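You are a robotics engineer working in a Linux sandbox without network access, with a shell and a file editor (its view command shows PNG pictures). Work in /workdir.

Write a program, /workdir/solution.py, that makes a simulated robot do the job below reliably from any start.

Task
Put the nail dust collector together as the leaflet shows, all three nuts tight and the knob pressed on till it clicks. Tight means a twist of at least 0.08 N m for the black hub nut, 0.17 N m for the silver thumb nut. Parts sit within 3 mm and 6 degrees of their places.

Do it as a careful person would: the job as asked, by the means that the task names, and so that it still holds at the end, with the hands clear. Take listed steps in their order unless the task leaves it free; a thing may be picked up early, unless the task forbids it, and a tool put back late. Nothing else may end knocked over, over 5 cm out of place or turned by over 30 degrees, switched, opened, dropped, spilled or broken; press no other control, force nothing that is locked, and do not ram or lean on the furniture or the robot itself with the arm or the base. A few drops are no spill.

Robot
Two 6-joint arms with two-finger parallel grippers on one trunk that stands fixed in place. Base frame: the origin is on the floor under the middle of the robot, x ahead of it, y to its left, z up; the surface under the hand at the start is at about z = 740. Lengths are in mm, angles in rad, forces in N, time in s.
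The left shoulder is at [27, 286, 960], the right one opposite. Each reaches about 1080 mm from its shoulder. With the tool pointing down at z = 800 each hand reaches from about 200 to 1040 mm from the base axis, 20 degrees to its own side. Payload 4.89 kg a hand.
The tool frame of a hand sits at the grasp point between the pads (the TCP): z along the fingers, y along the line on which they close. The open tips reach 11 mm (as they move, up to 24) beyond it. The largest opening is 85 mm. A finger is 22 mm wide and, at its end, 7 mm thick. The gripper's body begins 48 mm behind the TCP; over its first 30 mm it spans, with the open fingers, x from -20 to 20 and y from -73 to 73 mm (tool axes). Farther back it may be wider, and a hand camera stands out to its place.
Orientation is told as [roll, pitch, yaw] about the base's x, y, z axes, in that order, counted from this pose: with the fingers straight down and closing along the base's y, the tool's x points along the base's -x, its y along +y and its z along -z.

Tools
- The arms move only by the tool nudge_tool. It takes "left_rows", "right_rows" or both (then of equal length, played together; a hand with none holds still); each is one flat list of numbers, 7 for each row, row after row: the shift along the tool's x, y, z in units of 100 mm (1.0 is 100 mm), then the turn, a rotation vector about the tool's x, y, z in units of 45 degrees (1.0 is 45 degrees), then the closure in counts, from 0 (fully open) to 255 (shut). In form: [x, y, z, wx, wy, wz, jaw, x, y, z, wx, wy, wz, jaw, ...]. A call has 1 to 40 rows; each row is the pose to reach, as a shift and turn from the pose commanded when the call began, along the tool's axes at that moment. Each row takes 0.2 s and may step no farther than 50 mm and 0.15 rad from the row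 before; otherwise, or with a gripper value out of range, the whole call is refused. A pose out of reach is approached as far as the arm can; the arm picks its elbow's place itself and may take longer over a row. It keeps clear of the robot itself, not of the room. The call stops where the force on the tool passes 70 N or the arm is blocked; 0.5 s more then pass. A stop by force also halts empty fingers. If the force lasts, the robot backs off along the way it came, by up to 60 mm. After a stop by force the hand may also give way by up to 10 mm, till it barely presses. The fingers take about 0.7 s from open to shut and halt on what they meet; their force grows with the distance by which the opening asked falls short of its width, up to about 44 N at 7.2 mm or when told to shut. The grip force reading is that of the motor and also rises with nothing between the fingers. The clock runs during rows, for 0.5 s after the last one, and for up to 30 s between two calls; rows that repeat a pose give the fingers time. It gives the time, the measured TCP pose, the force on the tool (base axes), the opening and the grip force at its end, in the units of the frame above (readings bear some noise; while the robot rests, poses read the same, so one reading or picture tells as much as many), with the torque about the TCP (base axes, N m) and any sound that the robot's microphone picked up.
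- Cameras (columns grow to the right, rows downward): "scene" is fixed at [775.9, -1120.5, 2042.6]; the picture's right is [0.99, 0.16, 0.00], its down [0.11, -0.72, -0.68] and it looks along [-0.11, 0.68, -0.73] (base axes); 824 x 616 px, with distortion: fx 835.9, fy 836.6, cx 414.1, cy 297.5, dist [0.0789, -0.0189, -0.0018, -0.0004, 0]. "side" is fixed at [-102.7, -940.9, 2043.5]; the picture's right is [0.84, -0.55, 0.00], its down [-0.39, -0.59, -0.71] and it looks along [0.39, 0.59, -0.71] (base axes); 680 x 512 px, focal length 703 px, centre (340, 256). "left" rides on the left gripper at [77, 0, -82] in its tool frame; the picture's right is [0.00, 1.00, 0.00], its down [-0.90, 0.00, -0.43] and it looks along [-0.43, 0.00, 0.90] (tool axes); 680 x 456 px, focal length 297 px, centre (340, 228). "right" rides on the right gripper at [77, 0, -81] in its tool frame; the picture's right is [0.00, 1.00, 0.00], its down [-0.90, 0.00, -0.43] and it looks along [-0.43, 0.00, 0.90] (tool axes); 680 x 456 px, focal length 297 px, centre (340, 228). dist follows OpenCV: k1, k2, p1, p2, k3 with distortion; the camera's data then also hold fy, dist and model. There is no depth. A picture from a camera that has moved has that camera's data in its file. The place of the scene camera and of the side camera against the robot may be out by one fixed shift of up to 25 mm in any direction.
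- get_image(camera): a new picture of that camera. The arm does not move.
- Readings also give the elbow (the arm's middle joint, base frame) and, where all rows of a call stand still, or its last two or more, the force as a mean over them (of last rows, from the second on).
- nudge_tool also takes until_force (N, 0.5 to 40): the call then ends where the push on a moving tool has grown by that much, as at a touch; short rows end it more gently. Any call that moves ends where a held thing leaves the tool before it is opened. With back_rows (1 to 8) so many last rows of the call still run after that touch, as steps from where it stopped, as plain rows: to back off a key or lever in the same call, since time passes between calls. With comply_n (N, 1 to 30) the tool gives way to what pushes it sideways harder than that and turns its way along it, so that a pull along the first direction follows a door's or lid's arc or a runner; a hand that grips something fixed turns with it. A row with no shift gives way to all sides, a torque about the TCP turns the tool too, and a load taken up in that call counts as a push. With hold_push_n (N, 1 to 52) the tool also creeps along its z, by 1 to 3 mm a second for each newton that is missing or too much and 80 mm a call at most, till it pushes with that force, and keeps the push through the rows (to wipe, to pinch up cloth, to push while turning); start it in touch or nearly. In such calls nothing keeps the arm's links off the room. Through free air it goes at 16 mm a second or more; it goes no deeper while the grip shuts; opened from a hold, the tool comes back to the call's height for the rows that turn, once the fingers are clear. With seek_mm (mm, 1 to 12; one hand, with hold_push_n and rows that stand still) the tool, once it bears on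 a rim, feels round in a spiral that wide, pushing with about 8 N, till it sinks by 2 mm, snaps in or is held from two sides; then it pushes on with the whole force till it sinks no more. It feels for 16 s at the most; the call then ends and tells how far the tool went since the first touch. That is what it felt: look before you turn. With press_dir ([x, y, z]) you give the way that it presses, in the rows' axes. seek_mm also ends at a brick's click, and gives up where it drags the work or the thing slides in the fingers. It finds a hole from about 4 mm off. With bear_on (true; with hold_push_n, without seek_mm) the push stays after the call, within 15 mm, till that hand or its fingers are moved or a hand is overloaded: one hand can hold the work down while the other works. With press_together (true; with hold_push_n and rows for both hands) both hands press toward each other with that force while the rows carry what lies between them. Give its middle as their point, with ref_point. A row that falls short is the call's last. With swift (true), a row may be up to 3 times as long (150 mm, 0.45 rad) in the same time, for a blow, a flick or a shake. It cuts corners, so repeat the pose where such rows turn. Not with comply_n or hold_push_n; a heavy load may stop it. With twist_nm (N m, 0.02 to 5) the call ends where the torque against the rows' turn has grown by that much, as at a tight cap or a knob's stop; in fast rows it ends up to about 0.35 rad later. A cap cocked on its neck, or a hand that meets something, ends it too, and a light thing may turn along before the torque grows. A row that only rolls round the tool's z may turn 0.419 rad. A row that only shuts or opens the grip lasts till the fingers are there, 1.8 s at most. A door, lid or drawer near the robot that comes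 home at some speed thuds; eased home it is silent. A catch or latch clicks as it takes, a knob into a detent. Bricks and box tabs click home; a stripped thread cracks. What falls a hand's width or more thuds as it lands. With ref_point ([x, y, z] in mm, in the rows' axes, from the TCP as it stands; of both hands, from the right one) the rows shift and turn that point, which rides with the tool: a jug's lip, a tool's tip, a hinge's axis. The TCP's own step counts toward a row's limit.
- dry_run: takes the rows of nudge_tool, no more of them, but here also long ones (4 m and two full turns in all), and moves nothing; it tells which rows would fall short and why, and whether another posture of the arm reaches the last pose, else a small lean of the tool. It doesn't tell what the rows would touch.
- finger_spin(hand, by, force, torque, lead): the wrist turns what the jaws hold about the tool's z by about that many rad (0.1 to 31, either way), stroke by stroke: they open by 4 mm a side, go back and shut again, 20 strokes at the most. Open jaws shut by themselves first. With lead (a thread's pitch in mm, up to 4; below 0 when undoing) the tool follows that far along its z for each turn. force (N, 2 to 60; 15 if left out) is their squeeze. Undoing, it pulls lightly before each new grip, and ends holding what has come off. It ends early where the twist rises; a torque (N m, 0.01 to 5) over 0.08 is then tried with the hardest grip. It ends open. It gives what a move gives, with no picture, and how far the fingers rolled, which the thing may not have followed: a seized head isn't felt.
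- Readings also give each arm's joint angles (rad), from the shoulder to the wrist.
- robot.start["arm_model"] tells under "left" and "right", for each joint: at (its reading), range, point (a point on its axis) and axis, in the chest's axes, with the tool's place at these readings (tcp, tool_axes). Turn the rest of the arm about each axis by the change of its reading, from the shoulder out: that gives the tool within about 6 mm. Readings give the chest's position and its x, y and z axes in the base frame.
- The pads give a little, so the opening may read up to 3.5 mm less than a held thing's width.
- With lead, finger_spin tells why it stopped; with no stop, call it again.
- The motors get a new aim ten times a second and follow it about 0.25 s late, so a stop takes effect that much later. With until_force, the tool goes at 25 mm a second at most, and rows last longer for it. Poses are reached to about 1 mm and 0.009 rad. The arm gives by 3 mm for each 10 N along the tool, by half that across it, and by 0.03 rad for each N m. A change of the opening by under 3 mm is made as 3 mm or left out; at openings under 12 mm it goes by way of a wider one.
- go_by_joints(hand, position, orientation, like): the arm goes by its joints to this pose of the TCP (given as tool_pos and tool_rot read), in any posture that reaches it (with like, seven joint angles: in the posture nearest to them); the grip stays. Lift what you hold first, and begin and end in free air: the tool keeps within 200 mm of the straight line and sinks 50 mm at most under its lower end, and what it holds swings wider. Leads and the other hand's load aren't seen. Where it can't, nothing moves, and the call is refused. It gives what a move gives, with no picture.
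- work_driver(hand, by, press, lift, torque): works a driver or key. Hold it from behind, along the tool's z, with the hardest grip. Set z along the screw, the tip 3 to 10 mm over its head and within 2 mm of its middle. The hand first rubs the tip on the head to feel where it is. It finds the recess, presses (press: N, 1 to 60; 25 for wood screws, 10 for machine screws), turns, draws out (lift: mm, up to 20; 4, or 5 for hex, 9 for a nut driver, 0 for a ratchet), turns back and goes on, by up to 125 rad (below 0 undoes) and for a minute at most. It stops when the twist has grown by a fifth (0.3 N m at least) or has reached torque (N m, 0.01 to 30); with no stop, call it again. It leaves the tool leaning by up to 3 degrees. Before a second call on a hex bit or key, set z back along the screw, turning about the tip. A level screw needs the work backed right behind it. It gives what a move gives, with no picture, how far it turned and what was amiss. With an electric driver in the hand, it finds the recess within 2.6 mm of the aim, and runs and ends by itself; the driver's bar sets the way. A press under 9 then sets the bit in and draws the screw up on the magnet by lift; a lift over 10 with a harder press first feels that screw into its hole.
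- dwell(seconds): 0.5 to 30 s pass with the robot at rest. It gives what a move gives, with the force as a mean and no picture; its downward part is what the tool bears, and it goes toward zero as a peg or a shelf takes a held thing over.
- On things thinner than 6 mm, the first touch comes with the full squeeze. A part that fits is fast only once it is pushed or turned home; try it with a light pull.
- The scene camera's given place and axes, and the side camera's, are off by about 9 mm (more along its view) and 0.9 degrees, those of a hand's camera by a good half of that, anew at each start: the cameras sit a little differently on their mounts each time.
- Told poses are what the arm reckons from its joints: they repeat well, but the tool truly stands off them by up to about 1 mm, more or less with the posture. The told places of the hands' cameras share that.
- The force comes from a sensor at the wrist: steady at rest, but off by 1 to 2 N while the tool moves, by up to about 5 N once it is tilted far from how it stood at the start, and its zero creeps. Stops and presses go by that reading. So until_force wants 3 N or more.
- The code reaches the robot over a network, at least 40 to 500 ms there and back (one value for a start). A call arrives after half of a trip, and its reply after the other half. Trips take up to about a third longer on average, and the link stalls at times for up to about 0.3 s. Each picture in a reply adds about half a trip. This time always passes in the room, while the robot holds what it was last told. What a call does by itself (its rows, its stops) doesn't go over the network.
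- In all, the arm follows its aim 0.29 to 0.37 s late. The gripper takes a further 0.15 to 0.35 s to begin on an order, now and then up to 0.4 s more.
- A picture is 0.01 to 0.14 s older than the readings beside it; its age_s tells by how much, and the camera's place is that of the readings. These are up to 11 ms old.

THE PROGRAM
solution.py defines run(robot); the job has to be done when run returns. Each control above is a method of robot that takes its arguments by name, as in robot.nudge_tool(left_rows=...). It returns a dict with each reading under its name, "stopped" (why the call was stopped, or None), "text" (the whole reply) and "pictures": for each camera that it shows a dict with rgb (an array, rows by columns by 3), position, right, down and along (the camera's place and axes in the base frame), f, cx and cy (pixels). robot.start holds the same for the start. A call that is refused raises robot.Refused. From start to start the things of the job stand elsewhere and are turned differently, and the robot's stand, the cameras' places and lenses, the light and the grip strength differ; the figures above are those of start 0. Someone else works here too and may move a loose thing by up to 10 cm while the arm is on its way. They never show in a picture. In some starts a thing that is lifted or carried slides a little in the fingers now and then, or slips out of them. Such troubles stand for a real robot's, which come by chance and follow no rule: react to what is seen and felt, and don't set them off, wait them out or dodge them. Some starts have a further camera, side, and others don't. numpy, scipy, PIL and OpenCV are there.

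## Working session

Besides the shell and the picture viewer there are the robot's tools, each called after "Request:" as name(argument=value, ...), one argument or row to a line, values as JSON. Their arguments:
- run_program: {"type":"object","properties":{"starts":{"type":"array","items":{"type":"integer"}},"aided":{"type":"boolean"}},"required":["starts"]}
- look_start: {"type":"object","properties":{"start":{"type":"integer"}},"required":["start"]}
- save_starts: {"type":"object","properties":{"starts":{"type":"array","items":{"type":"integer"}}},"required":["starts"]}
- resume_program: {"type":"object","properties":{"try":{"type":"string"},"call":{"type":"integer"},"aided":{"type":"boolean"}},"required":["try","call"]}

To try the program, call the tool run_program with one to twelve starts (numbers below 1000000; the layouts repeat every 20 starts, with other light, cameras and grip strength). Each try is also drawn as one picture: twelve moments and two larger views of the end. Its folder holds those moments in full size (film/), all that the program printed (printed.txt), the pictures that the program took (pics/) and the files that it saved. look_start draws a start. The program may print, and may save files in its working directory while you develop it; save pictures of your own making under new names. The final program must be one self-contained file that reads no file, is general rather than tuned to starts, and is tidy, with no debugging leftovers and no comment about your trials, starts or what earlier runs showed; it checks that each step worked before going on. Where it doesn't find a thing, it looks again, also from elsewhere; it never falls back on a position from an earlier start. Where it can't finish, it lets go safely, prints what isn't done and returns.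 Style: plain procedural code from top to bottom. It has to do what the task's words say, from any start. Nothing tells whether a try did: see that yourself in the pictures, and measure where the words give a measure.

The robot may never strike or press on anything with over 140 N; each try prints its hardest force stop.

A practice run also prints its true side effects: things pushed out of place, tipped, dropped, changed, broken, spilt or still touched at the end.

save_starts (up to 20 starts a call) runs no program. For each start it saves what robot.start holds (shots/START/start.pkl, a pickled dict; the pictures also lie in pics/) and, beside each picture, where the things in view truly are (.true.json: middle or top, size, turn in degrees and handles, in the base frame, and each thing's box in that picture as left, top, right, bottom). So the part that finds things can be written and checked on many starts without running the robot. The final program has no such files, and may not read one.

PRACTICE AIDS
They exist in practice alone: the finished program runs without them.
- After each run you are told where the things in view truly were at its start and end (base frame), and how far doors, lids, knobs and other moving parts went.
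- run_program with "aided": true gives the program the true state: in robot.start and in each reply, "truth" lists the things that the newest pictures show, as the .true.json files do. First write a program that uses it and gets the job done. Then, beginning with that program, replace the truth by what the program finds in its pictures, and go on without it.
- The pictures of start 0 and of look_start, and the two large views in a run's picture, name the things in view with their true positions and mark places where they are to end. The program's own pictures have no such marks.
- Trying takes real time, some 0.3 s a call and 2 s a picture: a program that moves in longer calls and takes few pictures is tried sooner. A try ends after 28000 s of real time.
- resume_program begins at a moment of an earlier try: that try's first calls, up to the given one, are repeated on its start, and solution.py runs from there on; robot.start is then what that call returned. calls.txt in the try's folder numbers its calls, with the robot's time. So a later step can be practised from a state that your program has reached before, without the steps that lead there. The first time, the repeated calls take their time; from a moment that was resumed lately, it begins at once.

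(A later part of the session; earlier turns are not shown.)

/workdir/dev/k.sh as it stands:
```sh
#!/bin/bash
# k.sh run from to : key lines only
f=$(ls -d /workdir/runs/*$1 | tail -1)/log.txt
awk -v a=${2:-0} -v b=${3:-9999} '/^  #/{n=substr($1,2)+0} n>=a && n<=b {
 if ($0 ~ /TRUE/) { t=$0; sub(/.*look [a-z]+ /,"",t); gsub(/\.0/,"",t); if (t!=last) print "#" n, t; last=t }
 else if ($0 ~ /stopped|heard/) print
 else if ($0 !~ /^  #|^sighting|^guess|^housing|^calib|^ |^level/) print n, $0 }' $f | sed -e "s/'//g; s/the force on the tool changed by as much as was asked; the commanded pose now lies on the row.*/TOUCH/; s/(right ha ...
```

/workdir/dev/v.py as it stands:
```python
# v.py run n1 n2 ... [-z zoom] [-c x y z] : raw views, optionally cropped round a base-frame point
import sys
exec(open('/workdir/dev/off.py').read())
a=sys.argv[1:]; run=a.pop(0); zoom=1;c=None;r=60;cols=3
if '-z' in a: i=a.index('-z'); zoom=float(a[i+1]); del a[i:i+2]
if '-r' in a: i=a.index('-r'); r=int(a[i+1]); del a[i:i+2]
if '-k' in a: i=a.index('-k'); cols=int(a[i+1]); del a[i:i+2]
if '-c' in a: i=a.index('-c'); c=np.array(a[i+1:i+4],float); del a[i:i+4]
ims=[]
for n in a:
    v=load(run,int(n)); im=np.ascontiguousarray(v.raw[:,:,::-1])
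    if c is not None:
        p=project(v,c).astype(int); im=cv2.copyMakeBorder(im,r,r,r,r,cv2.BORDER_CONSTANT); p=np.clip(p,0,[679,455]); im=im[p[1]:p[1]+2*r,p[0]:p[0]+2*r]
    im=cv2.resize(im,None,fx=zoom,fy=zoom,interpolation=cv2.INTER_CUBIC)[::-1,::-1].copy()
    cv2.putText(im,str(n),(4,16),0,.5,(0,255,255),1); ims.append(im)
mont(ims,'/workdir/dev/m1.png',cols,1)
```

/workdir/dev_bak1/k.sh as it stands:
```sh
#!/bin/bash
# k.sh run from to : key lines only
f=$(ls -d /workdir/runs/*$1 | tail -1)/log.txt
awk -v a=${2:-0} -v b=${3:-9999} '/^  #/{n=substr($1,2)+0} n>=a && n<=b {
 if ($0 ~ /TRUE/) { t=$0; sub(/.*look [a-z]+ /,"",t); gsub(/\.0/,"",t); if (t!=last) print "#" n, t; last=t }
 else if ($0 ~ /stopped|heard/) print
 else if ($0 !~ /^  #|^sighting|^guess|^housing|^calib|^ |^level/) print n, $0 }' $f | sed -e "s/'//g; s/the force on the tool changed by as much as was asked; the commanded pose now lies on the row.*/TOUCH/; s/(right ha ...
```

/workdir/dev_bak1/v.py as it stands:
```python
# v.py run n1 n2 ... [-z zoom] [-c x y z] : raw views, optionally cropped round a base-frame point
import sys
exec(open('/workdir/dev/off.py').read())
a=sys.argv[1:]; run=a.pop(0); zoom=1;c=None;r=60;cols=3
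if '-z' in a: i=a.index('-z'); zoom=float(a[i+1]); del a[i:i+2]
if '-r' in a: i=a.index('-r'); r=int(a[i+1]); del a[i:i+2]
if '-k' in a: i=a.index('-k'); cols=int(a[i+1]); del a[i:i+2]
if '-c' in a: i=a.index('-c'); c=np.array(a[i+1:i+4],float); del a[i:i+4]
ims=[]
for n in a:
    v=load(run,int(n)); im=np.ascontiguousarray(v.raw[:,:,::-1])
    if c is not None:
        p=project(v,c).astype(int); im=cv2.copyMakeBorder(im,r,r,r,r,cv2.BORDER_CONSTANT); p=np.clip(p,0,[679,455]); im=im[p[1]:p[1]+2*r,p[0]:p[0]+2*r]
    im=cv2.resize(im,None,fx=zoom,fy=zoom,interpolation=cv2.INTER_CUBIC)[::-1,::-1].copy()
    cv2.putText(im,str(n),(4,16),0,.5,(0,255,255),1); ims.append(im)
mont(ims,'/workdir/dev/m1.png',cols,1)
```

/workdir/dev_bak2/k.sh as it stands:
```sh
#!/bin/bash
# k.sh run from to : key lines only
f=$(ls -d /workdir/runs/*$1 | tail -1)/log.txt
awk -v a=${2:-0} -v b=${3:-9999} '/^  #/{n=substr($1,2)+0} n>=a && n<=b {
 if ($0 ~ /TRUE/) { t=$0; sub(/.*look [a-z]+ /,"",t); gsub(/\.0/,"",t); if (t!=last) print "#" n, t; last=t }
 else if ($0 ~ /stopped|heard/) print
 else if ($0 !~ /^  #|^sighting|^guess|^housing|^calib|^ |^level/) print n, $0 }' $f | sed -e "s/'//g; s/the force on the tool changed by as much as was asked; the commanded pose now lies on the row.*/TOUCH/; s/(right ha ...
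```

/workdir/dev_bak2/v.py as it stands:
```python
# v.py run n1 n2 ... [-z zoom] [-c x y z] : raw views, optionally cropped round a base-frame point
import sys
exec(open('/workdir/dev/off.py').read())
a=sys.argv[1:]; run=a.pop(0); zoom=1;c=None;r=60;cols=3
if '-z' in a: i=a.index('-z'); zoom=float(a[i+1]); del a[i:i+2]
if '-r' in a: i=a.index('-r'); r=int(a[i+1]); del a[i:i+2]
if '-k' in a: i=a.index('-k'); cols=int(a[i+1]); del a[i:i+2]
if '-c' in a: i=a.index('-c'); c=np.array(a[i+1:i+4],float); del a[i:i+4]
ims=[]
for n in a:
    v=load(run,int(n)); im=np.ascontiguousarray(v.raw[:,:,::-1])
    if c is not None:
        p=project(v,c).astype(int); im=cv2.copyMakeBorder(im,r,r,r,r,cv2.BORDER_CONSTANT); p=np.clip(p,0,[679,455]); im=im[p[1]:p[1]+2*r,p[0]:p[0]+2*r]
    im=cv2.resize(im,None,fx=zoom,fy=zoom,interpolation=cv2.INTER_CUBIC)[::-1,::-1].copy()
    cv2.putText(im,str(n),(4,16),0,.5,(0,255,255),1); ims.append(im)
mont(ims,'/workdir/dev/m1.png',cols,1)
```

Request:
run_program(
  starts=[5001,5002,5003,5006,5009,5012],
  aided=true,
)

```text
start 5001: the program ran to its end; ended at 607 s after 274 calls; force stops 0; side effects: none; picture: runs/018_start5001/film.png
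truly, at the start (base frame, mm): collector housing middle [726.0, 46.0, 784.0], turned -88.0 degrees; fan motor middle [645.0, -123.0, 768.0], turned -90.0 degrees; fan wheel middle [750.0, -150.0, 756.0], turned -90.0 degrees; pleated filter middle [840.0, 360.0, 758.0], turned -96.0 degrees; grille middle [625.0, 328.0, 757.0], turned -30.0 degrees; wrist pad middle [833.0, -165.0, 764.0], turned -90.0 degrees; black hub nut middle [660.0, -170.0, 754.0], turned 80.0 degrees; silver thumb nut middle [700.0, -266.0, 755.0], turned 75.0 degrees; silver thumb nut middle [748.0, -347.0, 747.0], turned -94.0 degrees; speed knob middle [643.0, -303.0, 748.0], turned 42.0 degrees; parts board middle [759.0, 298.0, 744.0], turned -90.0 degrees; parts board middle [730.0, -185.0, 744.0], turned -90.0 degrees; purple towel middle [768.0, 564.0, 763.0], its own corners [[690.0, 628.0, 743.0], [762.0, 511.0, 742.0], [879.0, 507.0, 743.0], [733.0, 646.0, 751.0]], 25% lying open
truly, at the end (base frame, mm): collector housing middle [726.0, 46.0, 784.0], turned -88.0 degrees; fan motor middle [753.0, 47.0, 768.0], turned 2.0 degrees; fan wheel middle [753.0, 46.0, 770.0], turned -74.0 degrees; pleated filter middle [840.0, 360.0, 758.0], turned -96.0 degrees; grille middle [625.0, 328.0, 757.0], turned -30.0 degrees; wrist pad middle [833.0, -165.0, 764.0], turned -90.0 degrees; black hub nut middle [777.0, 70.0, 773.0], turned 47.0 degrees; silver thumb nut middle [700.0, -266.0, 755.0], turned 75.0 degrees; silver thumb nut middle [748.0, -347.0, 747.0], turned -94.0 degrees; speed knob middle [643.0, -303.0, 748.0], turned 42.0 degrees; purple towel middle [768.0, 564.0, 763.0], its own corners [[690.0, 628.0, 743.0], [762.0, 511.0, 742.0], [879.0, 507.0, 743.0], [733.0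, 646.0, 751.0]], 25% lying open; parts board middle [759.0, 298.0, 744.0], turned -90.0 degrees
#49 t96 motor: fitted
#74 t144 fan: fitted
#88 t176 hub nut: it slipped out of the fingers
#104 t220 hub nut: the fingers met something on their way to it
#135 t295 hub nut: the hub nut lies in the well, beside the fan
#165 t376 hub nut: the fingers met something on their way to it
#179 t410 hub nut: it lay too close to the housing, and was drawn aside
#226 t499 fan: fitted
#260 t579 hub nut: the fingers met something on their way to it
#273 t601 Stopped: the hub nut lies in the well, beside the fan.  Not done: hub nut
#274 t607 real 1877 cpu 118

start 5002: the program ran to its end; ended at 786 s after 347 calls; force stops 0; side effects: none; picture: runs/018_start5002/film.png
truly, at the start (base frame, mm): collector housing middle [654.0, 105.0, 784.0], turned 163.0 degrees; fan motor middle [595.0, -73.0, 768.0], turned -90.0 degrees; fan wheel middle [700.0, -100.0, 756.0], turned -90.0 degrees; pleated filter middle [788.0, 345.0, 758.0], turned -90.0 degrees; grille middle [632.0, 345.0, 757.0], turned -90.0 degrees; wrist pad middle [783.0, -115.0, 764.0], turned -90.0 degrees; black hub nut middle [612.0, -124.0, 754.0], turned -29.0 degrees; silver thumb nut middle [671.0, -188.0, 755.0], turned 48.0 degrees; silver thumb nut middle [711.0, -303.0, 747.0], turned 159.0 degrees; speed knob middle [582.0, -186.0, 756.0], turned -166.0 degrees; parts board middle [710.0, 345.0, 744.0], turned -90.0 degrees; parts board middle [680.0, -135.0, 744.0], turned -90.0 degrees
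truly, at the end (base frame, mm): collector housing middle [654.0, 105.0, 784.0], turned 163.0 degrees; fan motor middle [646.0, 79.0, 768.0], turned -107.0 degrees; fan wheel middle [490.0, 251.0, 748.0], turned -120.0 degrees; pleated filter middle [788.0, 345.0, 758.0], turned -90.0 degrees; grille middle [632.0, 345.0, 757.0], turned -90.0 degrees; wrist pad middle [783.0, -115.0, 764.0], turned -90.0 degrees; black hub nut middle [612.0, 111.0, 754.0], turned -62.0 degrees; silver thumb nut middle [671.0, -188.0, 755.0], turned 48.0 degrees; silver thumb nut middle [711.0, -303.0, 747.0], turned 159.0 degrees; speed knob middle [582.0, -186.0, 756.0], turned -166.0 degrees; purple towel middle [718.0, 614.0, 763.0], its own corners [[640.0, 678.0, 743.0], [712.0, 561.0, 742.0], [829.0, 557.0, 743.0], [684.0, 696.0, 751.0]], 25% lying open; parts board middle [710.0, 345.0, 744.0], turned -90.0 degrees
#49 t98 motor: fitted
#74 t147 fan: fitted
#88 t180 hub nut: it slipped out of the fingers
#108 t236 hub nut: the fingers met something on their way to it
#121 t270 hub nut: the hub nut lies in the well, beside the fan
#155 t356 hub nut: the fingers met something on their way to it
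#173 t394 hub nut: it lay too close to the housing, and was drawn aside
#192 t440 hub nut: the fingers met something on their way to it
#211 t482 hub nut: it lay too close to the housing, and was drawn aside
#257 t588 hub nut: the fingers met something on their way to it
#346 t783 Stopped: the hub nut was not found.  Not done: fan, hub nut
#347 t786 real 2489 cpu 166

start 5003: the program ran to its end; ended at 368 s after 168 calls; force stops 0; side effects: none; picture: runs/018_start5003/film.png
truly, at the start (base frame, mm): collector housing middle [670.0, -4.0, 784.0], turned 4.0 degrees; fan motor middle [597.0, -184.0, 768.0], turned 101.0 degrees; fan wheel middle [700.0, -200.0, 756.0], turned -90.0 degrees; pleated filter middle [787.0, 269.0, 758.0], turned -89.0 degrees; grille middle [623.0, 286.0, 757.0], turned -100.0 degrees; wrist pad middle [783.0, -215.0, 764.0], turned -90.0 degrees; black hub nut middle [595.0, -240.0, 754.0], turned 90.0 degrees; silver thumb nut middle [660.0, -327.0, 755.0], turned -141.0 degrees; silver thumb nut middle [697.0, -387.0, 747.0], turned -138.0 degrees; speed knob middle [582.0, -285.0, 756.0], turned 96.0 degrees; parts board middle [680.0, -235.0, 744.0], turned -90.0 degrees; parts board middle [709.0, 268.0, 744.0], turned -89.0 degrees
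truly, at the end (base frame, mm): collector housing middle [670.0, -4.0, 784.0], turned 4.0 degrees; fan motor middle [668.0, 23.0, 768.0], turned 94.0 degrees; fan wheel middle [668.0, 23.0, 770.0], turned -112.0 degrees; pleated filter middle [787.0, 269.0, 758.0], turned -89.0 degrees; grille middle [623.0, 286.0, 757.0], turned -100.0 degrees; wrist pad middle [783.0, -215.0, 764.0], turned -90.0 degrees; black hub nut middle [668.0, 23.0, 791.0], turned 103.0 degrees; silver thumb nut middle [660.0, -327.0, 755.0], turned -141.0 degrees; silver thumb nut middle [697.0, -387.0, 747.0], turned -138.0 degrees; speed knob middle [582.0, -285.0, 756.0], turned 96.0 degrees; purple towel middle [718.0, 514.0, 763.0], its own corners [[640.0, 578.0, 743.0], [712.0, 461.0, 742.0], [829.0, 457.0, 743.0], [683.0, 596.0, 751.0]], 25% lying open; parts board middle [709.0, 268.0, 744.0], turned -89.0 degrees; parts board middle [680.0, -235.0, 744.0], turned -90.0 degrees
#49 t98 motor: fitted
#74 t147 fan: fitted
#88 t180 hub nut: it slipped out of the fingers
#113 t248 hub nut: it slipped out of the fingers
#167 t364 hub nut: fitted
#167 t364 The dust collector is put together.
#168 t368 real 980 cpu 56

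start 5006: the program ran to its end; ended at 1003 s after 383 calls; force stops 0; side effects: none; picture: runs/018_start5006/film.png
truly, at the start (base frame, mm): collector housing middle [694.0, -40.0, 784.0], turned -85.0 degrees; fan motor middle [645.0, -223.0, 768.0], turned -90.0 degrees; fan wheel middle [732.0, -247.0, 756.0], turned -177.0 degrees; pleated filter middle [827.0, 205.0, 758.0], turned -88.0 degrees; grille middle [648.0, 168.0, 757.0], turned 178.0 degrees; wrist pad middle [835.0, -224.0, 764.0], turned -86.0 degrees; black hub nut middle [620.0, -306.0, 754.0], turned -135.0 degrees; silver thumb nut middle [705.0, -353.0, 755.0], turned 90.0 degrees; silver thumb nut middle [778.0, -357.0, 755.0], turned 57.0 degrees; speed knob middle [645.0, -353.0, 756.0], turned 90.0 degrees; parts board middle [749.0, 203.0, 744.0], turned -88.0 degrees; parts board middle [730.0, -285.0, 744.0], turned -90.0 degrees
truly, at the end (base frame, mm): collector housing middle [694.0, -40.0, 784.0], turned -85.0 degrees; fan motor middle [721.0, -37.0, 768.0], turned -85.0 degrees; fan wheel middle [490.0, -68.0, 748.0], turned -104.0 degrees; pleated filter middle [827.0, 205.0, 758.0], turned -88.0 degrees; grille middle [648.0, 168.0, 757.0], turned 178.0 degrees; wrist pad middle [835.0, -224.0, 764.0], turned -86.0 degrees; black hub nut middle [701.0, -77.0, 754.0], turned -124.0 degrees; silver thumb nut middle [705.0, -353.0, 755.0], turned 90.0 degrees; silver thumb nut middle [778.0, -357.0, 755.0], turned 57.0 degrees; speed knob middle [645.0, -353.0, 756.0], turned 90.0 degrees; parts board middle [730.0, -285.0, 744.0], turned -90.0 degrees; parts board middle [749.0, 203.0, 744.0], turned -88.0 degrees; dust collector leaflet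 middle [1030.0, -9.0, 873.0], turned -91.0 degrees; purple towel middle [768.0, 464.0, 763.0], its own corners [[690.0, 528.0, 743.0], [762.0, 411.0, 742.0], [879.0, 407.0, 743.0], [734.0, 546.0, 751.0]], 25% lying open
#49 t111 motor: fitted
#74 t168 fan: fitted
#88 t206 hub nut: it slipped out of the fingers
#108 t267 hub nut: it slipped out of the fingers
#199 t500 hub nut: the hub nut was not found
#260 t672 hub nut: the fingers met something on their way to it
#282 t728 hub nut: it lay too close to the housing, and was drawn aside
#302 t786 hub nut: the fingers shut to 0.0 mm
#350 t916 hub nut: it lay too close to the housing, and was drawn aside
#383 t1002   File "solution.py", line 1794, in send |     if job.reply['clock'] > DEV.cap: raise TimeoutError('dev time cap') |                                      ^^^^^^^^^^^^^^^^^^^^^^^^^^^^^^^^^^ | TimeoutError: dev time cap
#383 t1002 real 3230 cpu 210

start 5009: the program ran to its end; ended at 327 s after 165 calls; force stops 0; side effects: none; picture: runs/018_start5009/film.png
truly, at the start (base frame, mm): collector housing middle [684.0, -1.0, 784.0], turned 101.0 degrees; fan motor middle [611.0, -170.0, 768.0], turned -96.0 degrees; fan wheel middle [700.0, -200.0, 756.0], turned -90.0 degrees; pleated filter middle [786.0, 257.0, 758.0], turned -91.0 degrees; grille middle [599.0, 293.0, 757.0], turned -115.0 degrees; wrist pad middle [783.0, -215.0, 764.0], turned -90.0 degrees; black hub nut middle [595.0, -240.0, 754.0], turned 90.0 degrees; silver thumb nut middle [681.0, -291.0, 755.0], turned 96.0 degrees; silver thumb nut middle [782.0, -316.0, 755.0], turned -149.0 degrees; speed knob middle [602.0, -324.0, 756.0], turned 76.0 degrees; parts board middle [680.0, -235.0, 744.0], turned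 -90.0 degrees; parts board middle [708.0, 258.0, 744.0], turned -91.0 degrees
truly, at the end (base frame, mm): collector housing middle [684.0, -1.0, 784.0], turned 101.0 degrees; fan motor middle [658.0, -5.0, 768.0], turned -79.0 degrees; fan wheel middle [657.0, -6.0, 770.0], turned -116.0 degrees; pleated filter middle [786.0, 257.0, 758.0], turned -91.0 degrees; grille middle [599.0, 293.0, 757.0], turned -115.0 degrees; wrist pad middle [783.0, -215.0, 764.0], turned -90.0 degrees; black hub nut middle [658.0, -5.0, 791.0], turned -9.0 degrees; silver thumb nut middle [681.0, -291.0, 755.0], turned 96.0 degrees; silver thumb nut middle [782.0, -316.0, 755.0], turned -149.0 degrees; speed knob middle [602.0, -324.0, 756.0], turned 76.0 degrees; purple towel middle [718.0, 514.0, 763.0], its own corners [[640.0, 578.0, 743.0], [712.0, 461.0, 742.0], [829.0, 457.0, 743.0], [684.0, 596.0, 751.0]], 25% lying open; parts board middle [680.0, -235.0, 744.0], turned -90.0 degrees; parts board middle [708.0, 258.0, 744.0], turned -91.0 degrees
#49 t88 motor: fitted
#74 t131 fan: fitted
#88 t161 hub nut: it slipped out of the fingers
#164 t323 hub nut: fitted
#164 t323 The dust collector is put together.
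#165 t327 real 932 cpu 62

start 5012: the program ran to its end; ended at 937 s after 393 calls; force stops 0; side effects: none; picture: runs/018_start5012/film.png
truly, at the start (base frame, mm): collector housing middle [691.0, 55.0, 784.0], turned 107.0 degrees; fan motor middle [645.0, -123.0, 768.0], turned -90.0 degrees; fan wheel middle [750.0, -150.0, 756.0], turned -90.0 degrees; pleated filter middle [861.0, 381.0, 758.0], turned 177.0 degrees; grille middle [672.0, 341.0, 757.0], turned 89.0 degrees; wrist pad middle [833.0, -165.0, 764.0], turned -90.0 degrees; black hub nut middle [648.0, -208.0, 754.0], turned 166.0 degrees; silver thumb nut middle [703.0, -229.0, 755.0], turned 90.0 degrees; silver thumb nut middle [778.0, -337.0, 747.0], turned -80.0 degrees; speed knob middle [645.0, -253.0, 756.0], turned 90.0 degrees; parts board middle [756.0, 323.0, 744.0], turned -89.0 degrees; parts board middle [730.0, -185.0, 744.0], turned -90.0 degrees
truly, at the end (base frame, mm): collector housing middle [691.0, 55.0, 784.0], turned 107.0 degrees; fan motor middle [664.0, 47.0, 768.0], turned -73.0 degrees; fan wheel middle [664.0, 47.0, 770.0], turned -143.0 degrees; pleated filter middle [861.0, 381.0, 758.0], turned 177.0 degrees; grille middle [672.0, 341.0, 757.0], turned 89.0 degrees; wrist pad middle [833.0, -165.0, 764.0], turned -90.0 degrees; black hub nut middle [664.0, 47.0, 791.0], turned -46.0 degrees; silver thumb nut middle [703.0, -229.0, 755.0], turned 90.0 degrees; silver thumb nut middle [778.0, -337.0, 747.0], turned -80.0 degrees; speed knob middle [645.0, -253.0, 756.0], turned 90.0 degrees; purple towel middle [768.0, 564.0, 763.0], its own corners [[690.0, 628.0, 743.0], [762.0, 511.0, 742.0], [879.0, 507.0, 743.0],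 [734.0, 646.0, 751.0]], 25% lying open; parts board middle [756.0, 323.0, 744.0], turned -89.0 degrees
#61 t138 motor: fitted
#86 t189 fan: fitted
#100 t222 hub nut: it slipped out of the fingers
#121 t286 hub nut: the fingers met something on their way to it
#202 t473 hub nut: the hub nut lies in the well, beside the fan
#238 t582 hub nut: the fingers met something on their way to it
#257 t625 hub nut: it lay too close to the housing, and was drawn aside
#276 t669 hub nut: the fingers met something on their way to it
#290 t706 hub nut: it lay too close to the housing, and was drawn aside
#338 t804 fan: fitted
#359 t855 hub nut: it slipped out of the fingers
#392 t932 hub nut: fitted
#392 t932 The dust collector is put together.
#393 t937 real 3125 cpu 183
```

```bash
cd /workdir; bash dev/k.sh 018_start5001 88 400 150 | grep -v "credit\|first fit\|three views" | cut -c1-150
```

```text
88 PRINT hub nut: it slipped out of the fingers
#94 TRUE [706,1,754] yaw 42 tilt 0
102 grip: blocked 95.0 (min 95.0) gap 28.0 final False down [-0.43 0. -0.9] [717.92 12.74 775.27] yaw 43.6 tilt 154.2 61.43
 #104 t219.5 l 19r until_force=5 p[718.1 13.1 811.7] y44 e[0.2 0.3 36.5] F[1.8,0.3,0.9] Mz0.03 g28.0/0.1 stopped in row 14 : TOUCH
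104 PRINT hub nut: the fingers met something on their way to it
135 PRINT hub nut: the hub nut lies in the well,beside the fan
145 five views [752.86 47.61 762.77] yaw -118.0 tilt 0.4 0.83
145 grip: blocked 0.0 (min 0.0) gap 43.0 final True down [0. 0. -1.] [752.71 47.54 797.] yaw 2.0 tilt 180.0 0.03
149 taken [0.03 0. 34.04] seen [0.51 0.12 33.46] [0.51 0.12 33.46] yaw 120.0 tilt 177.5 0.00
 #154 t348.0 l 23r until_force=4 p[522.2 11.9 775.] y-0 e[0.2 -0.1 10.8] F[-0.7,-0.1,0.6] Mz0.02 g30.0/38.1 stopped in row 23 : TOUCH
163 grip: blocked 125.0 (min 98.0) gap 28.0 final True down [0. 0. -1.] [713.22 5.91 776.62] yaw 30.1 tilt 180.0 33.73
 #165 t376.5 l 19r until_force=5 p[713.2 5.7 817.9] y30 e[0. -0.2 41.3] F[-0.8,0.3,0.6] Mz-0.01 g27.2/0.0 stopped in row 13 : TOUCH
165 PRINT hub nut: the fingers met something on their way to it
174 grip: blocked 95.0 (min 95.0) gap 28.0 final False down [-0.43 0. -0.9] [717.72 12.86 775.27] yaw 44.8 tilt 154.2 61.45
174 drag [12. 12. 0.] [706.62 1.83 784.56] yaw 2.3 tilt 180.0 0.00
 #176 t404.8 l 19r until_force=4 p[706.8 1.6 785.] y2 e[0.2 -0.2 10.5] F[-0.3,0.3,1.2] Mz0.0 g0.0/27.2 stopped in row 19 : TOUCH
179 PRINT hub nut: it lay too close to the housing,and was drawn aside
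#184 TRUE [718,13,754] yaw 42 tilt 0
188 grip: blocked 0.0 (min 0.0) gap 28.0 final True down [0. 0. -1.] [722.37 16.38 776.62] yaw 37.6 tilt 180.0 32.66
 #190 t433.5 l 19r until_force=5 p[722.9 16.2 781.4] y37 e[0.6 -0.2 4.8] F[-0.5,-0.3,-0.6] Mz-0.01 g27.2/0.0 stopped in row 19 : TOUCH
#193 TRUE [718,13,755] yaw 42 tilt 0
193 taken [5.18 0. 34.43] seen [4.83 0.18 34.62] [4.83 0.18 34.62] yaw 120.0 tilt 178.9 0.00
 #198 t448.4 l 23r until_force=4 p[559. 12.1 780.2] y-0 e[-0.1 0.1 15.6] F[-0.3,0.1,0.1] Mz0.0 g22.0/38.0 stopped in row 22 : TOUCH
#203 TRUE [554,11,751] yaw 2 tilt 7
207 grip: blocked 91.5 (min 90.0) gap 43.0 final True down [0. 0. -1.] [522.13 12.28 774.11] yaw -44.6 tilt 180.0 0.78
#211 TRUE [556,12,751] yaw 2 tilt 7
211 taken [0.02 0. 33.83] seen [-0.5 0.25 33.69] [-0.5 0.25 33.69] yaw 75.0 tilt 178.9 -0.80
#215 TRUE [776,70,857] yaw 47 tilt 7
215 slid 0.0 over 0.41 [752.35 47.18 846.39] yaw -74.9 tilt 1.2 0.41
#217 TRUE [776,71,812] yaw 47 tilt 7
217 slid 0.0 over 0.42 [752.84 48.34 801.38] yaw -74.9 tilt 1.2 0.42
 #219 t487.6 l 12r until_force=5 p[752.6 46.9 796.1] y0 e[0.5 -0.4 6.1] F[-0.9,-0.4,1.2] Mz0.0 g29.2/37.6 stopped in row 12 : TOUCH
219 try 0.0 0.0 left 0.6 of 27.5 [0.77 -0.22 22.1] yaw 12.9 tilt 0.1 5.00
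#224 TRUE [777,70,773] yaw 47 tilt 7
226 confirm [0.66 -0.1 21.8] yaw -0.0 tilt 1.4 0.78
226 PRINT fan: fitted
258 five views [776.68 70.75 766.71] yaw -89.2 tilt 6.4 0.72
258 grip: blocked 0.0 (min 0.0) gap 35.0 final True down [0. 0. -1.] [777.54 70.07 795.54] yaw 0.8 tilt 180.0 0.01
 #260 t579.3 l 15r until_force=5 p[777.8 70.1 801.2] y1 e[0.3 -0. 5.7] F[-0.9,-0.1,1.2] Mz0.0 g35.2/0.3 stopped in row 15 : TOUCH
260 PRINT hub nut: the fingers met something on their way to it
273 five views [776.43 70.8 766.52] yaw 1.2 tilt 7.9 0.71
273 PRINT Stopped: the hub nut lies in the well,beside the fan. Not done: hub nut
274 PRINT real 1877 cpu 118
```

```bash
cd /workdir && bash dev/k.sh 018_start5002 88 290 150 | grep -v "credit\|first fit\|three views" | cut -c1-150; echo; echo 5006;  bash dev/k.sh 018_start5006 88 400 150 | grep -v "credit\|first fit\|three views" | cut -c1-150
```

```text
88 PRINT hub nut: it slipped out of the fingers
#94 TRUE [623,138,759] yaw 1 tilt 61
106 five views [621.9 145.21 755.66] yaw 0.5 tilt 63.2 0.62
106 grip: blocked 74.0 (min 74.0) gap 28.0 final False down [-0.72 0. -0.7] [624.31 123.83 775.8] yaw 96.4 tilt 162.4 35.59
 #108 t236.4 l 19r until_force=5 p[624.5 123.6 811.7] y96 e[0.2 -0.2 35.9] F[0.2,-0.3,-1.5] Mz0.02 g27.3/0.1 stopped in row 14 : TOUCH
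108 PRINT hub nut: the fingers met something on their way to it
121 five views [622.21 144.7 757.08] yaw 0.2 tilt 64.2 0.60
121 again [614.25 136.15 783.47] yaw -101.6 tilt 89.4 0.49
121 PRINT hub nut: the hub nut lies in the well,beside the fan
131 five views [645.51 79.83 762.74] yaw 138.9 tilt 0.5 0.86
131 grip: blocked 0.0 (min 0.0) gap 43.0 final True down [0. 0. -1.] [645.42 79.9 796.84] yaw 3.9 tilt 180.0 0.07
135 taken [0.01 0. 33.79] seen [0.27 0.12 33.08] [0.27 0.12 33.08] yaw -135.0 tilt 177.5 0.10
 #140 t326.4 l 23r until_force=4 p[490.7 251.7 774.4] y0 e[0.7 -0.3 10.] F[-0.2,1.0,0.9] Mz0.03 g30.1/30.2 stopped in row 23 : TOUCH
153 five views [622.55 144.5 756.6] yaw 0.4 tilt 62.2 0.75
153 grip: blocked 68.0 (min 68.0) gap 28.0 final False down [-0.7 0. -0.71] [623.38 123.06 776.89] yaw 92.2 tilt 162.4 35.51
 #155 t355.7 l 19r until_force=5 p[624.3 122.7 807.9] y92 e[1. -0.4 31.] F[2.0,0.2,-1.0] Mz0.03 g27.3/0.0 stopped in row 15 : TOUCH
155 PRINT hub nut: the fingers met something on their way to it
168 five views [622.18 144.72 756.73] yaw 20.7 tilt 63.5 0.76
168 grip: blocked 71.0 (min 71.0) gap 28.0 final False down [0.45 0. -0.89] [623.67 120.25 775.76] yaw -86.5 tilt 150.8 36.82
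168 drag [24. -12. 0.] [621.03 135.91 795.72] yaw 73.3 tilt 180.0 0.00
 #170 t388.8 l 17r until_force=4 p[621.5 135.6 795.2] y73 e[0.6 -0.3 9.5] F[-0.2,1.0,1.7] Mz0.03 g0.0/24.1 stopped in row 17 : TOUCH
173 PRINT hub nut: it lay too close to the housing,and was drawn aside
#178 TRUE [610,130,759] yaw 11 tilt 90
190 five views [608.62 136.36 759.54] yaw -78.4 tilt 90.0 0.82
190 grip: blocked 110.0 (min 98.0) gap 19.0 final False down [0. 0. -1.] [609.86 129.98 779.18] yaw 11.0 tilt 180.0 44.19
 #192 t440.1 l 18r until_force=5 p[610.2 130.1 818.1] y11 e[0.4 0.1 38.9] F[-0.6,1.2,1.3] Mz0.03 g18.9/0.3 stopped in row 13 : TOUCH
192 PRINT hub nut: the fingers met something on their way to it
206 five views [608.63 136.26 759.73] yaw -87.1 tilt 90.3 0.83
206 grip: blocked 98.0 (min 98.0) gap 19.0 final False down [0. 0. -1.] [617.71 131.39 779.34] yaw 10.9 tilt 180.0 63.39
206 drag [6. -18. 0.] [612.86 129.87 794.05] yaw -16.7 tilt 180.0 0.00
 #208 t476.4 l 17r until_force=4 p[613.2 129.8 793.6] y-17 e[0.4 -0. 9.6] F[-0.1,0.4,1.8] Mz0.02 g0.0/21.8 stopped in row 17 : TOUCH
211 PRINT hub nut: it lay too close to the housing,and was drawn aside
#216 TRUE [612,111,754] yaw -62 tilt 180
228 five views [698.88 -21.85 762.89] yaw -180.0 tilt 106.9 0.26
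228 again [698.69 -21.87 762.97] yaw -180.0 tilt 106.9 0.25
255 five views [612.88 110.33 761.39] yaw 179.8 tilt 172.8 0.64
255 grip: blocked 44.0 (min 41.0) gap 35.0 final False down [0.45 0. -0.89] [625.8 106.63 772.17] yaw -17.7 tilt 132.1 23.06
 #257 t588.5 l 20r until_force=5 p[626. 106.6 788.4] y-18 e[0.2 -0. 16.3] F[1.3,0.8,1.6] Mz0.27 g34.7/0.0 stopped in row 19 : TOUCH
257 PRINT hub nut: the fingers met something on their way to it
274 five views [696.59 -14.39 752.57] yaw -0.0 tilt 67.4 0.28
274 again [690.73 -14.55 752.1] yaw -0.0 tilt 67.5 0.28

5006
88 PRINT hub nut: it slipped out of the fingers
#93 TRUE [689,-71,774] yaw -10 tilt 171
105 five views [688.85 -70.74 781.52] yaw 179.7 tilt 176.3 0.58
105 again [689.02 -70.45 781.61] yaw 179.3 tilt 177.1 0.59
105 grip: blocked 0.0 (min 0.0) gap 28.0 final False down [0.45 0. -0.89] [700.47 -67.99 794.42] yaw 11.3 tilt 141.4 37.35
 #108 t267.1 r 1r p[700.5 -68.3 794.3] y11 e[-0. -0.3 -0.2] F[-2.3,-1.1,1.9] Mz-0.09 g0.0/29.4 stopped in row 1 : the held thing left the tool
108 PRINT hub nut: it slipped out of the fingers
#113 TRUE [676,-89,759] yaw 115 tilt 90
125 five views [802.94 -192.53 751.25] yaw 89.7 tilt 71.3 0.47
125 again [805.29 -202.82 760.14] yaw 89.7 tilt 70.2 0.46
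152 five views [669.61 -92.25 760.04] yaw -38.0 tilt 90.2 0.36
152 again [670.2 -91.29 760.3] yaw 108.4 tilt 79.8 0.41
188 five views [751.69 132.05 757.45] yaw 89.8 tilt 73.0 0.35
188 again [767.84 146.18 760.62] yaw 96.1 tilt 101.8 0.38
199 PRINT hub nut: the hub nut was not found
210 five views [720.74 -37.24 763.16] yaw -110.6 tilt 0.3 0.84
210 grip: blocked 0.0 (min 0.0) gap 43.0 final True down [0. 0. -1.] [720.73 -37.3 797.33] yaw -5.6 tilt 180.0 0.10
214 taken [-0.06 0. 33.94] seen [0.44 0.06 33.71] [0.44 0.06 33.71] yaw 105.0 tilt 177.8 -0.80
 #219 t562.9 r 23r until_force=4 p[489.8 -67.6 775.2] y-0 e[-0.2 0.4 10.5] F[0.3,1.1,0.5] Mz0.02 g29.2/35.6 stopped in row 23 : TOUCH
236 five views [802.71 -192.75 751.82] yaw 89.6 tilt 71.6 0.47
236 again [805.19 -205.67 761.09] yaw 89.7 tilt 70.6 0.46
258 five views [705.12 -36.34 759.79] yaw 97.3 tilt 102.4 0.47
258 again [704.73 -37.82 761.79] yaw 97.2 tilt 102.2 0.47
258 grip: blocked 0.0 (min 0.0) gap 35.0 final False down [-0.84 0. -0.54] [690.52 -37.49 776.36] yaw 4.5 tilt 162.4 11.77
 #260 t672.2 r 19r until_force=5 p[690.5 -37.8 783.3] y4 e[-0.1 -0.3 6.9] F[2.1,2.1,1.1] Mz-0.06 g34.8/0.2 stopped in row 19 : TOUCH
260 PRINT hub nut: the fingers met something on their way to it
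277 five views [669.35 -91.99 759.78] yaw -63.4 tilt 90.0 0.57
277 again [669.35 -92. 759.79] yaw -61.8 tilt 90.0 0.57
277 grip: blocked 152.0 (min 152.0) gap 28.0 final False down [0.45 0. -0.89] [685.03 -84.46 779.02] yaw 25.6 tilt 178.9 48.39
277 drag [6. 24. 0.] [678.21 -86.18 794.13] yaw 5.3 tilt 180.0 0.00
 #279 t721.9 r 17r until_force=4 p[678.4 -86.3 794.1] y5 e[0.3 0.1 9.9] F[0.3,0.6,2.3] Mz0.02 g0.0/28.9 stopped in row 17 : TOUCH
282 PRINT hub nut: it lay too close to the housing,and was drawn aside
#287 TRUE [691,-76,754] yaw -125 tilt 180
299 five views [690.12 -75.62 761.98] yaw -134.9 tilt 176.1 0.61
299 grip: blocked 0.0 (min 0.0) gap 35.0 final False down [0.45 0. -0.89] [699.06 -61.79 775.27] yaw 58.7 tilt 150.8 44.71
302 PRINT hub nut: the fingers shut to 0.0 mm
#307 TRUE [689,-83,754] yaw -124 tilt 180
319 five views [802.54 -193.34 752.94] yaw 89.5 tilt 71.5 0.47
319 again [805.72 -209.36 760.68] yaw 89.6 tilt 70.9 0.47
345 five views [689.02 -83.06 761.14] yaw 0.4 tilt 177.3 0.63
345 grip: blocked 56.0 (min 44.0) gap 35.0 final False down [0.45 0. -0.89] [696.36 -68.33 774.65] yaw 62.4 tilt 150.8 44.84
345 drag [12. 6. 0.] [688.75 -82.92 784.5] yaw -84.7 tilt 180.0 0.00
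 #347 t910.6 r 19r until_force=4 p[688.9 -82.4 785.3] y-85 e[0.2 0.5 10.8] F[-0.1,1.7,1.3] Mz0.04 g0.0/29.2 stopped in row 19 : TOUCH
350 PRINT hub nut: it lay too close to the housing,and was drawn aside
#355 TRUE [701,-77,754] yaw -124 tilt 180
367 five views [802.6 -194.75 753.07] yaw 89.6 tilt 71.6 0.47
367 again [808.41 -202.62 752.6] yaw 113.6 tilt 71.9 0.41
383 Traceback (most recent call last):
383 <run_path>.Lost: the hub nut was not found
383 
383 During handling of the above exception,another exception occurred:
383 
383 Traceback (most recent call last):
383 TimeoutError: dev time cap
383 
383 PRINT File "solution.py",line 1794,in send | if job.reply[clock] > DEV.cap: raise TimeoutError(dev time cap) | ^^^^^^^^^^^^^^^^^^^^^^^^^^^^^^^^^^ 
383 PRINT real 3230 cpu 210
```

```bash
cd /workdir && cat dev/cases.py; python3 dev/v.py 018_start5002 216 218 220 -c 612 111 754 -r 70 -z 3; cp dev/m1.png dev/m2.png;  python3 dev/v.py 018_start5006 113 115 117 -c 676 -89 759 -r 70 -z 3; cp dev/m1.png dev/m3.png; python3 dev/v.py 018_start5006 355 357 359 -c 701 -77 754 -r 70 -z 3; python3 - <<'EOF'
import cv2,numpy as np
cv2.imwrite('/workdir/dev/m1.png',np.vstack([cv2.imread(f'/workdir/dev/m{k}.png') for k in (2,3,1)]))
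EOF
```

```text
# builds the list of looks at fallen parts, with the truth
exec(open('/workdir/dev/off.py').read())
out=[]
for d in sorted(glob.glob('/workdir/runs/0*_start*')):
    if int(os.path.basename(d)[:3])<9 or not os.path.exists(d+'/log.txt'): continue
    part=None;armed=False;looks=[];L=open(d+'/log.txt').read().split('\n')
    for i,l in enumerate(L):
        if l.startswith('STEP'): part=' '.join(l.split()[1:-1])
        if l.startswith('PRINT') and 'slipped' in l:
            ns=[];
            for m in L[i+1:]:
                if ' look ' in m: ns.append(int(m.split()[0][1:]))
                if m.startswith(('PRINT','grip')) or len(ns)>=7: break
            if len(ns)<3: continue
            P=[pickle.load(open(f'{d}/v{n:03d}.pkl','rb')) for n in ns]; last=P[0]['job']['left_at']
            tr=[t for p in P for t in (p['truth'] or []) if NAMES.get(t['name']) is PARTS[part]]
            if not tr: print('no truth',d,ns); continue
            if part=='thumb nut':
                n0=max(int(m.split()[0][1:]) for m in L[:i] if ' look ' in m); before=[t['centre'] for t in pickle.load(open(f'{d}/v{n0:03d}.pkl','rb'))['truth'] if t['name']=='silver thumb nut']
                tr=[t for t in tr if all(np.linalg.norm(np.subtract(t['centre'],b))>3 for b in before)] or tr
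            t=min(tr,key=lambda t:apart(t['centre'],last[:3,3]))
            out.append(dict(run=os.path.basename(d),ns=ns,part=part,last=last,centre=np.array(t['centre']),yaw=t['yaw'],tilt=t['tilt']))
            print(len(out)-1,out[-1]['run'],ns,part,last[:3,3].round(),t['centre'],t['yaw'],t['tilt'])
pickle.dump(out,open('/workdir/dev/cases.pkl','wb'))
```

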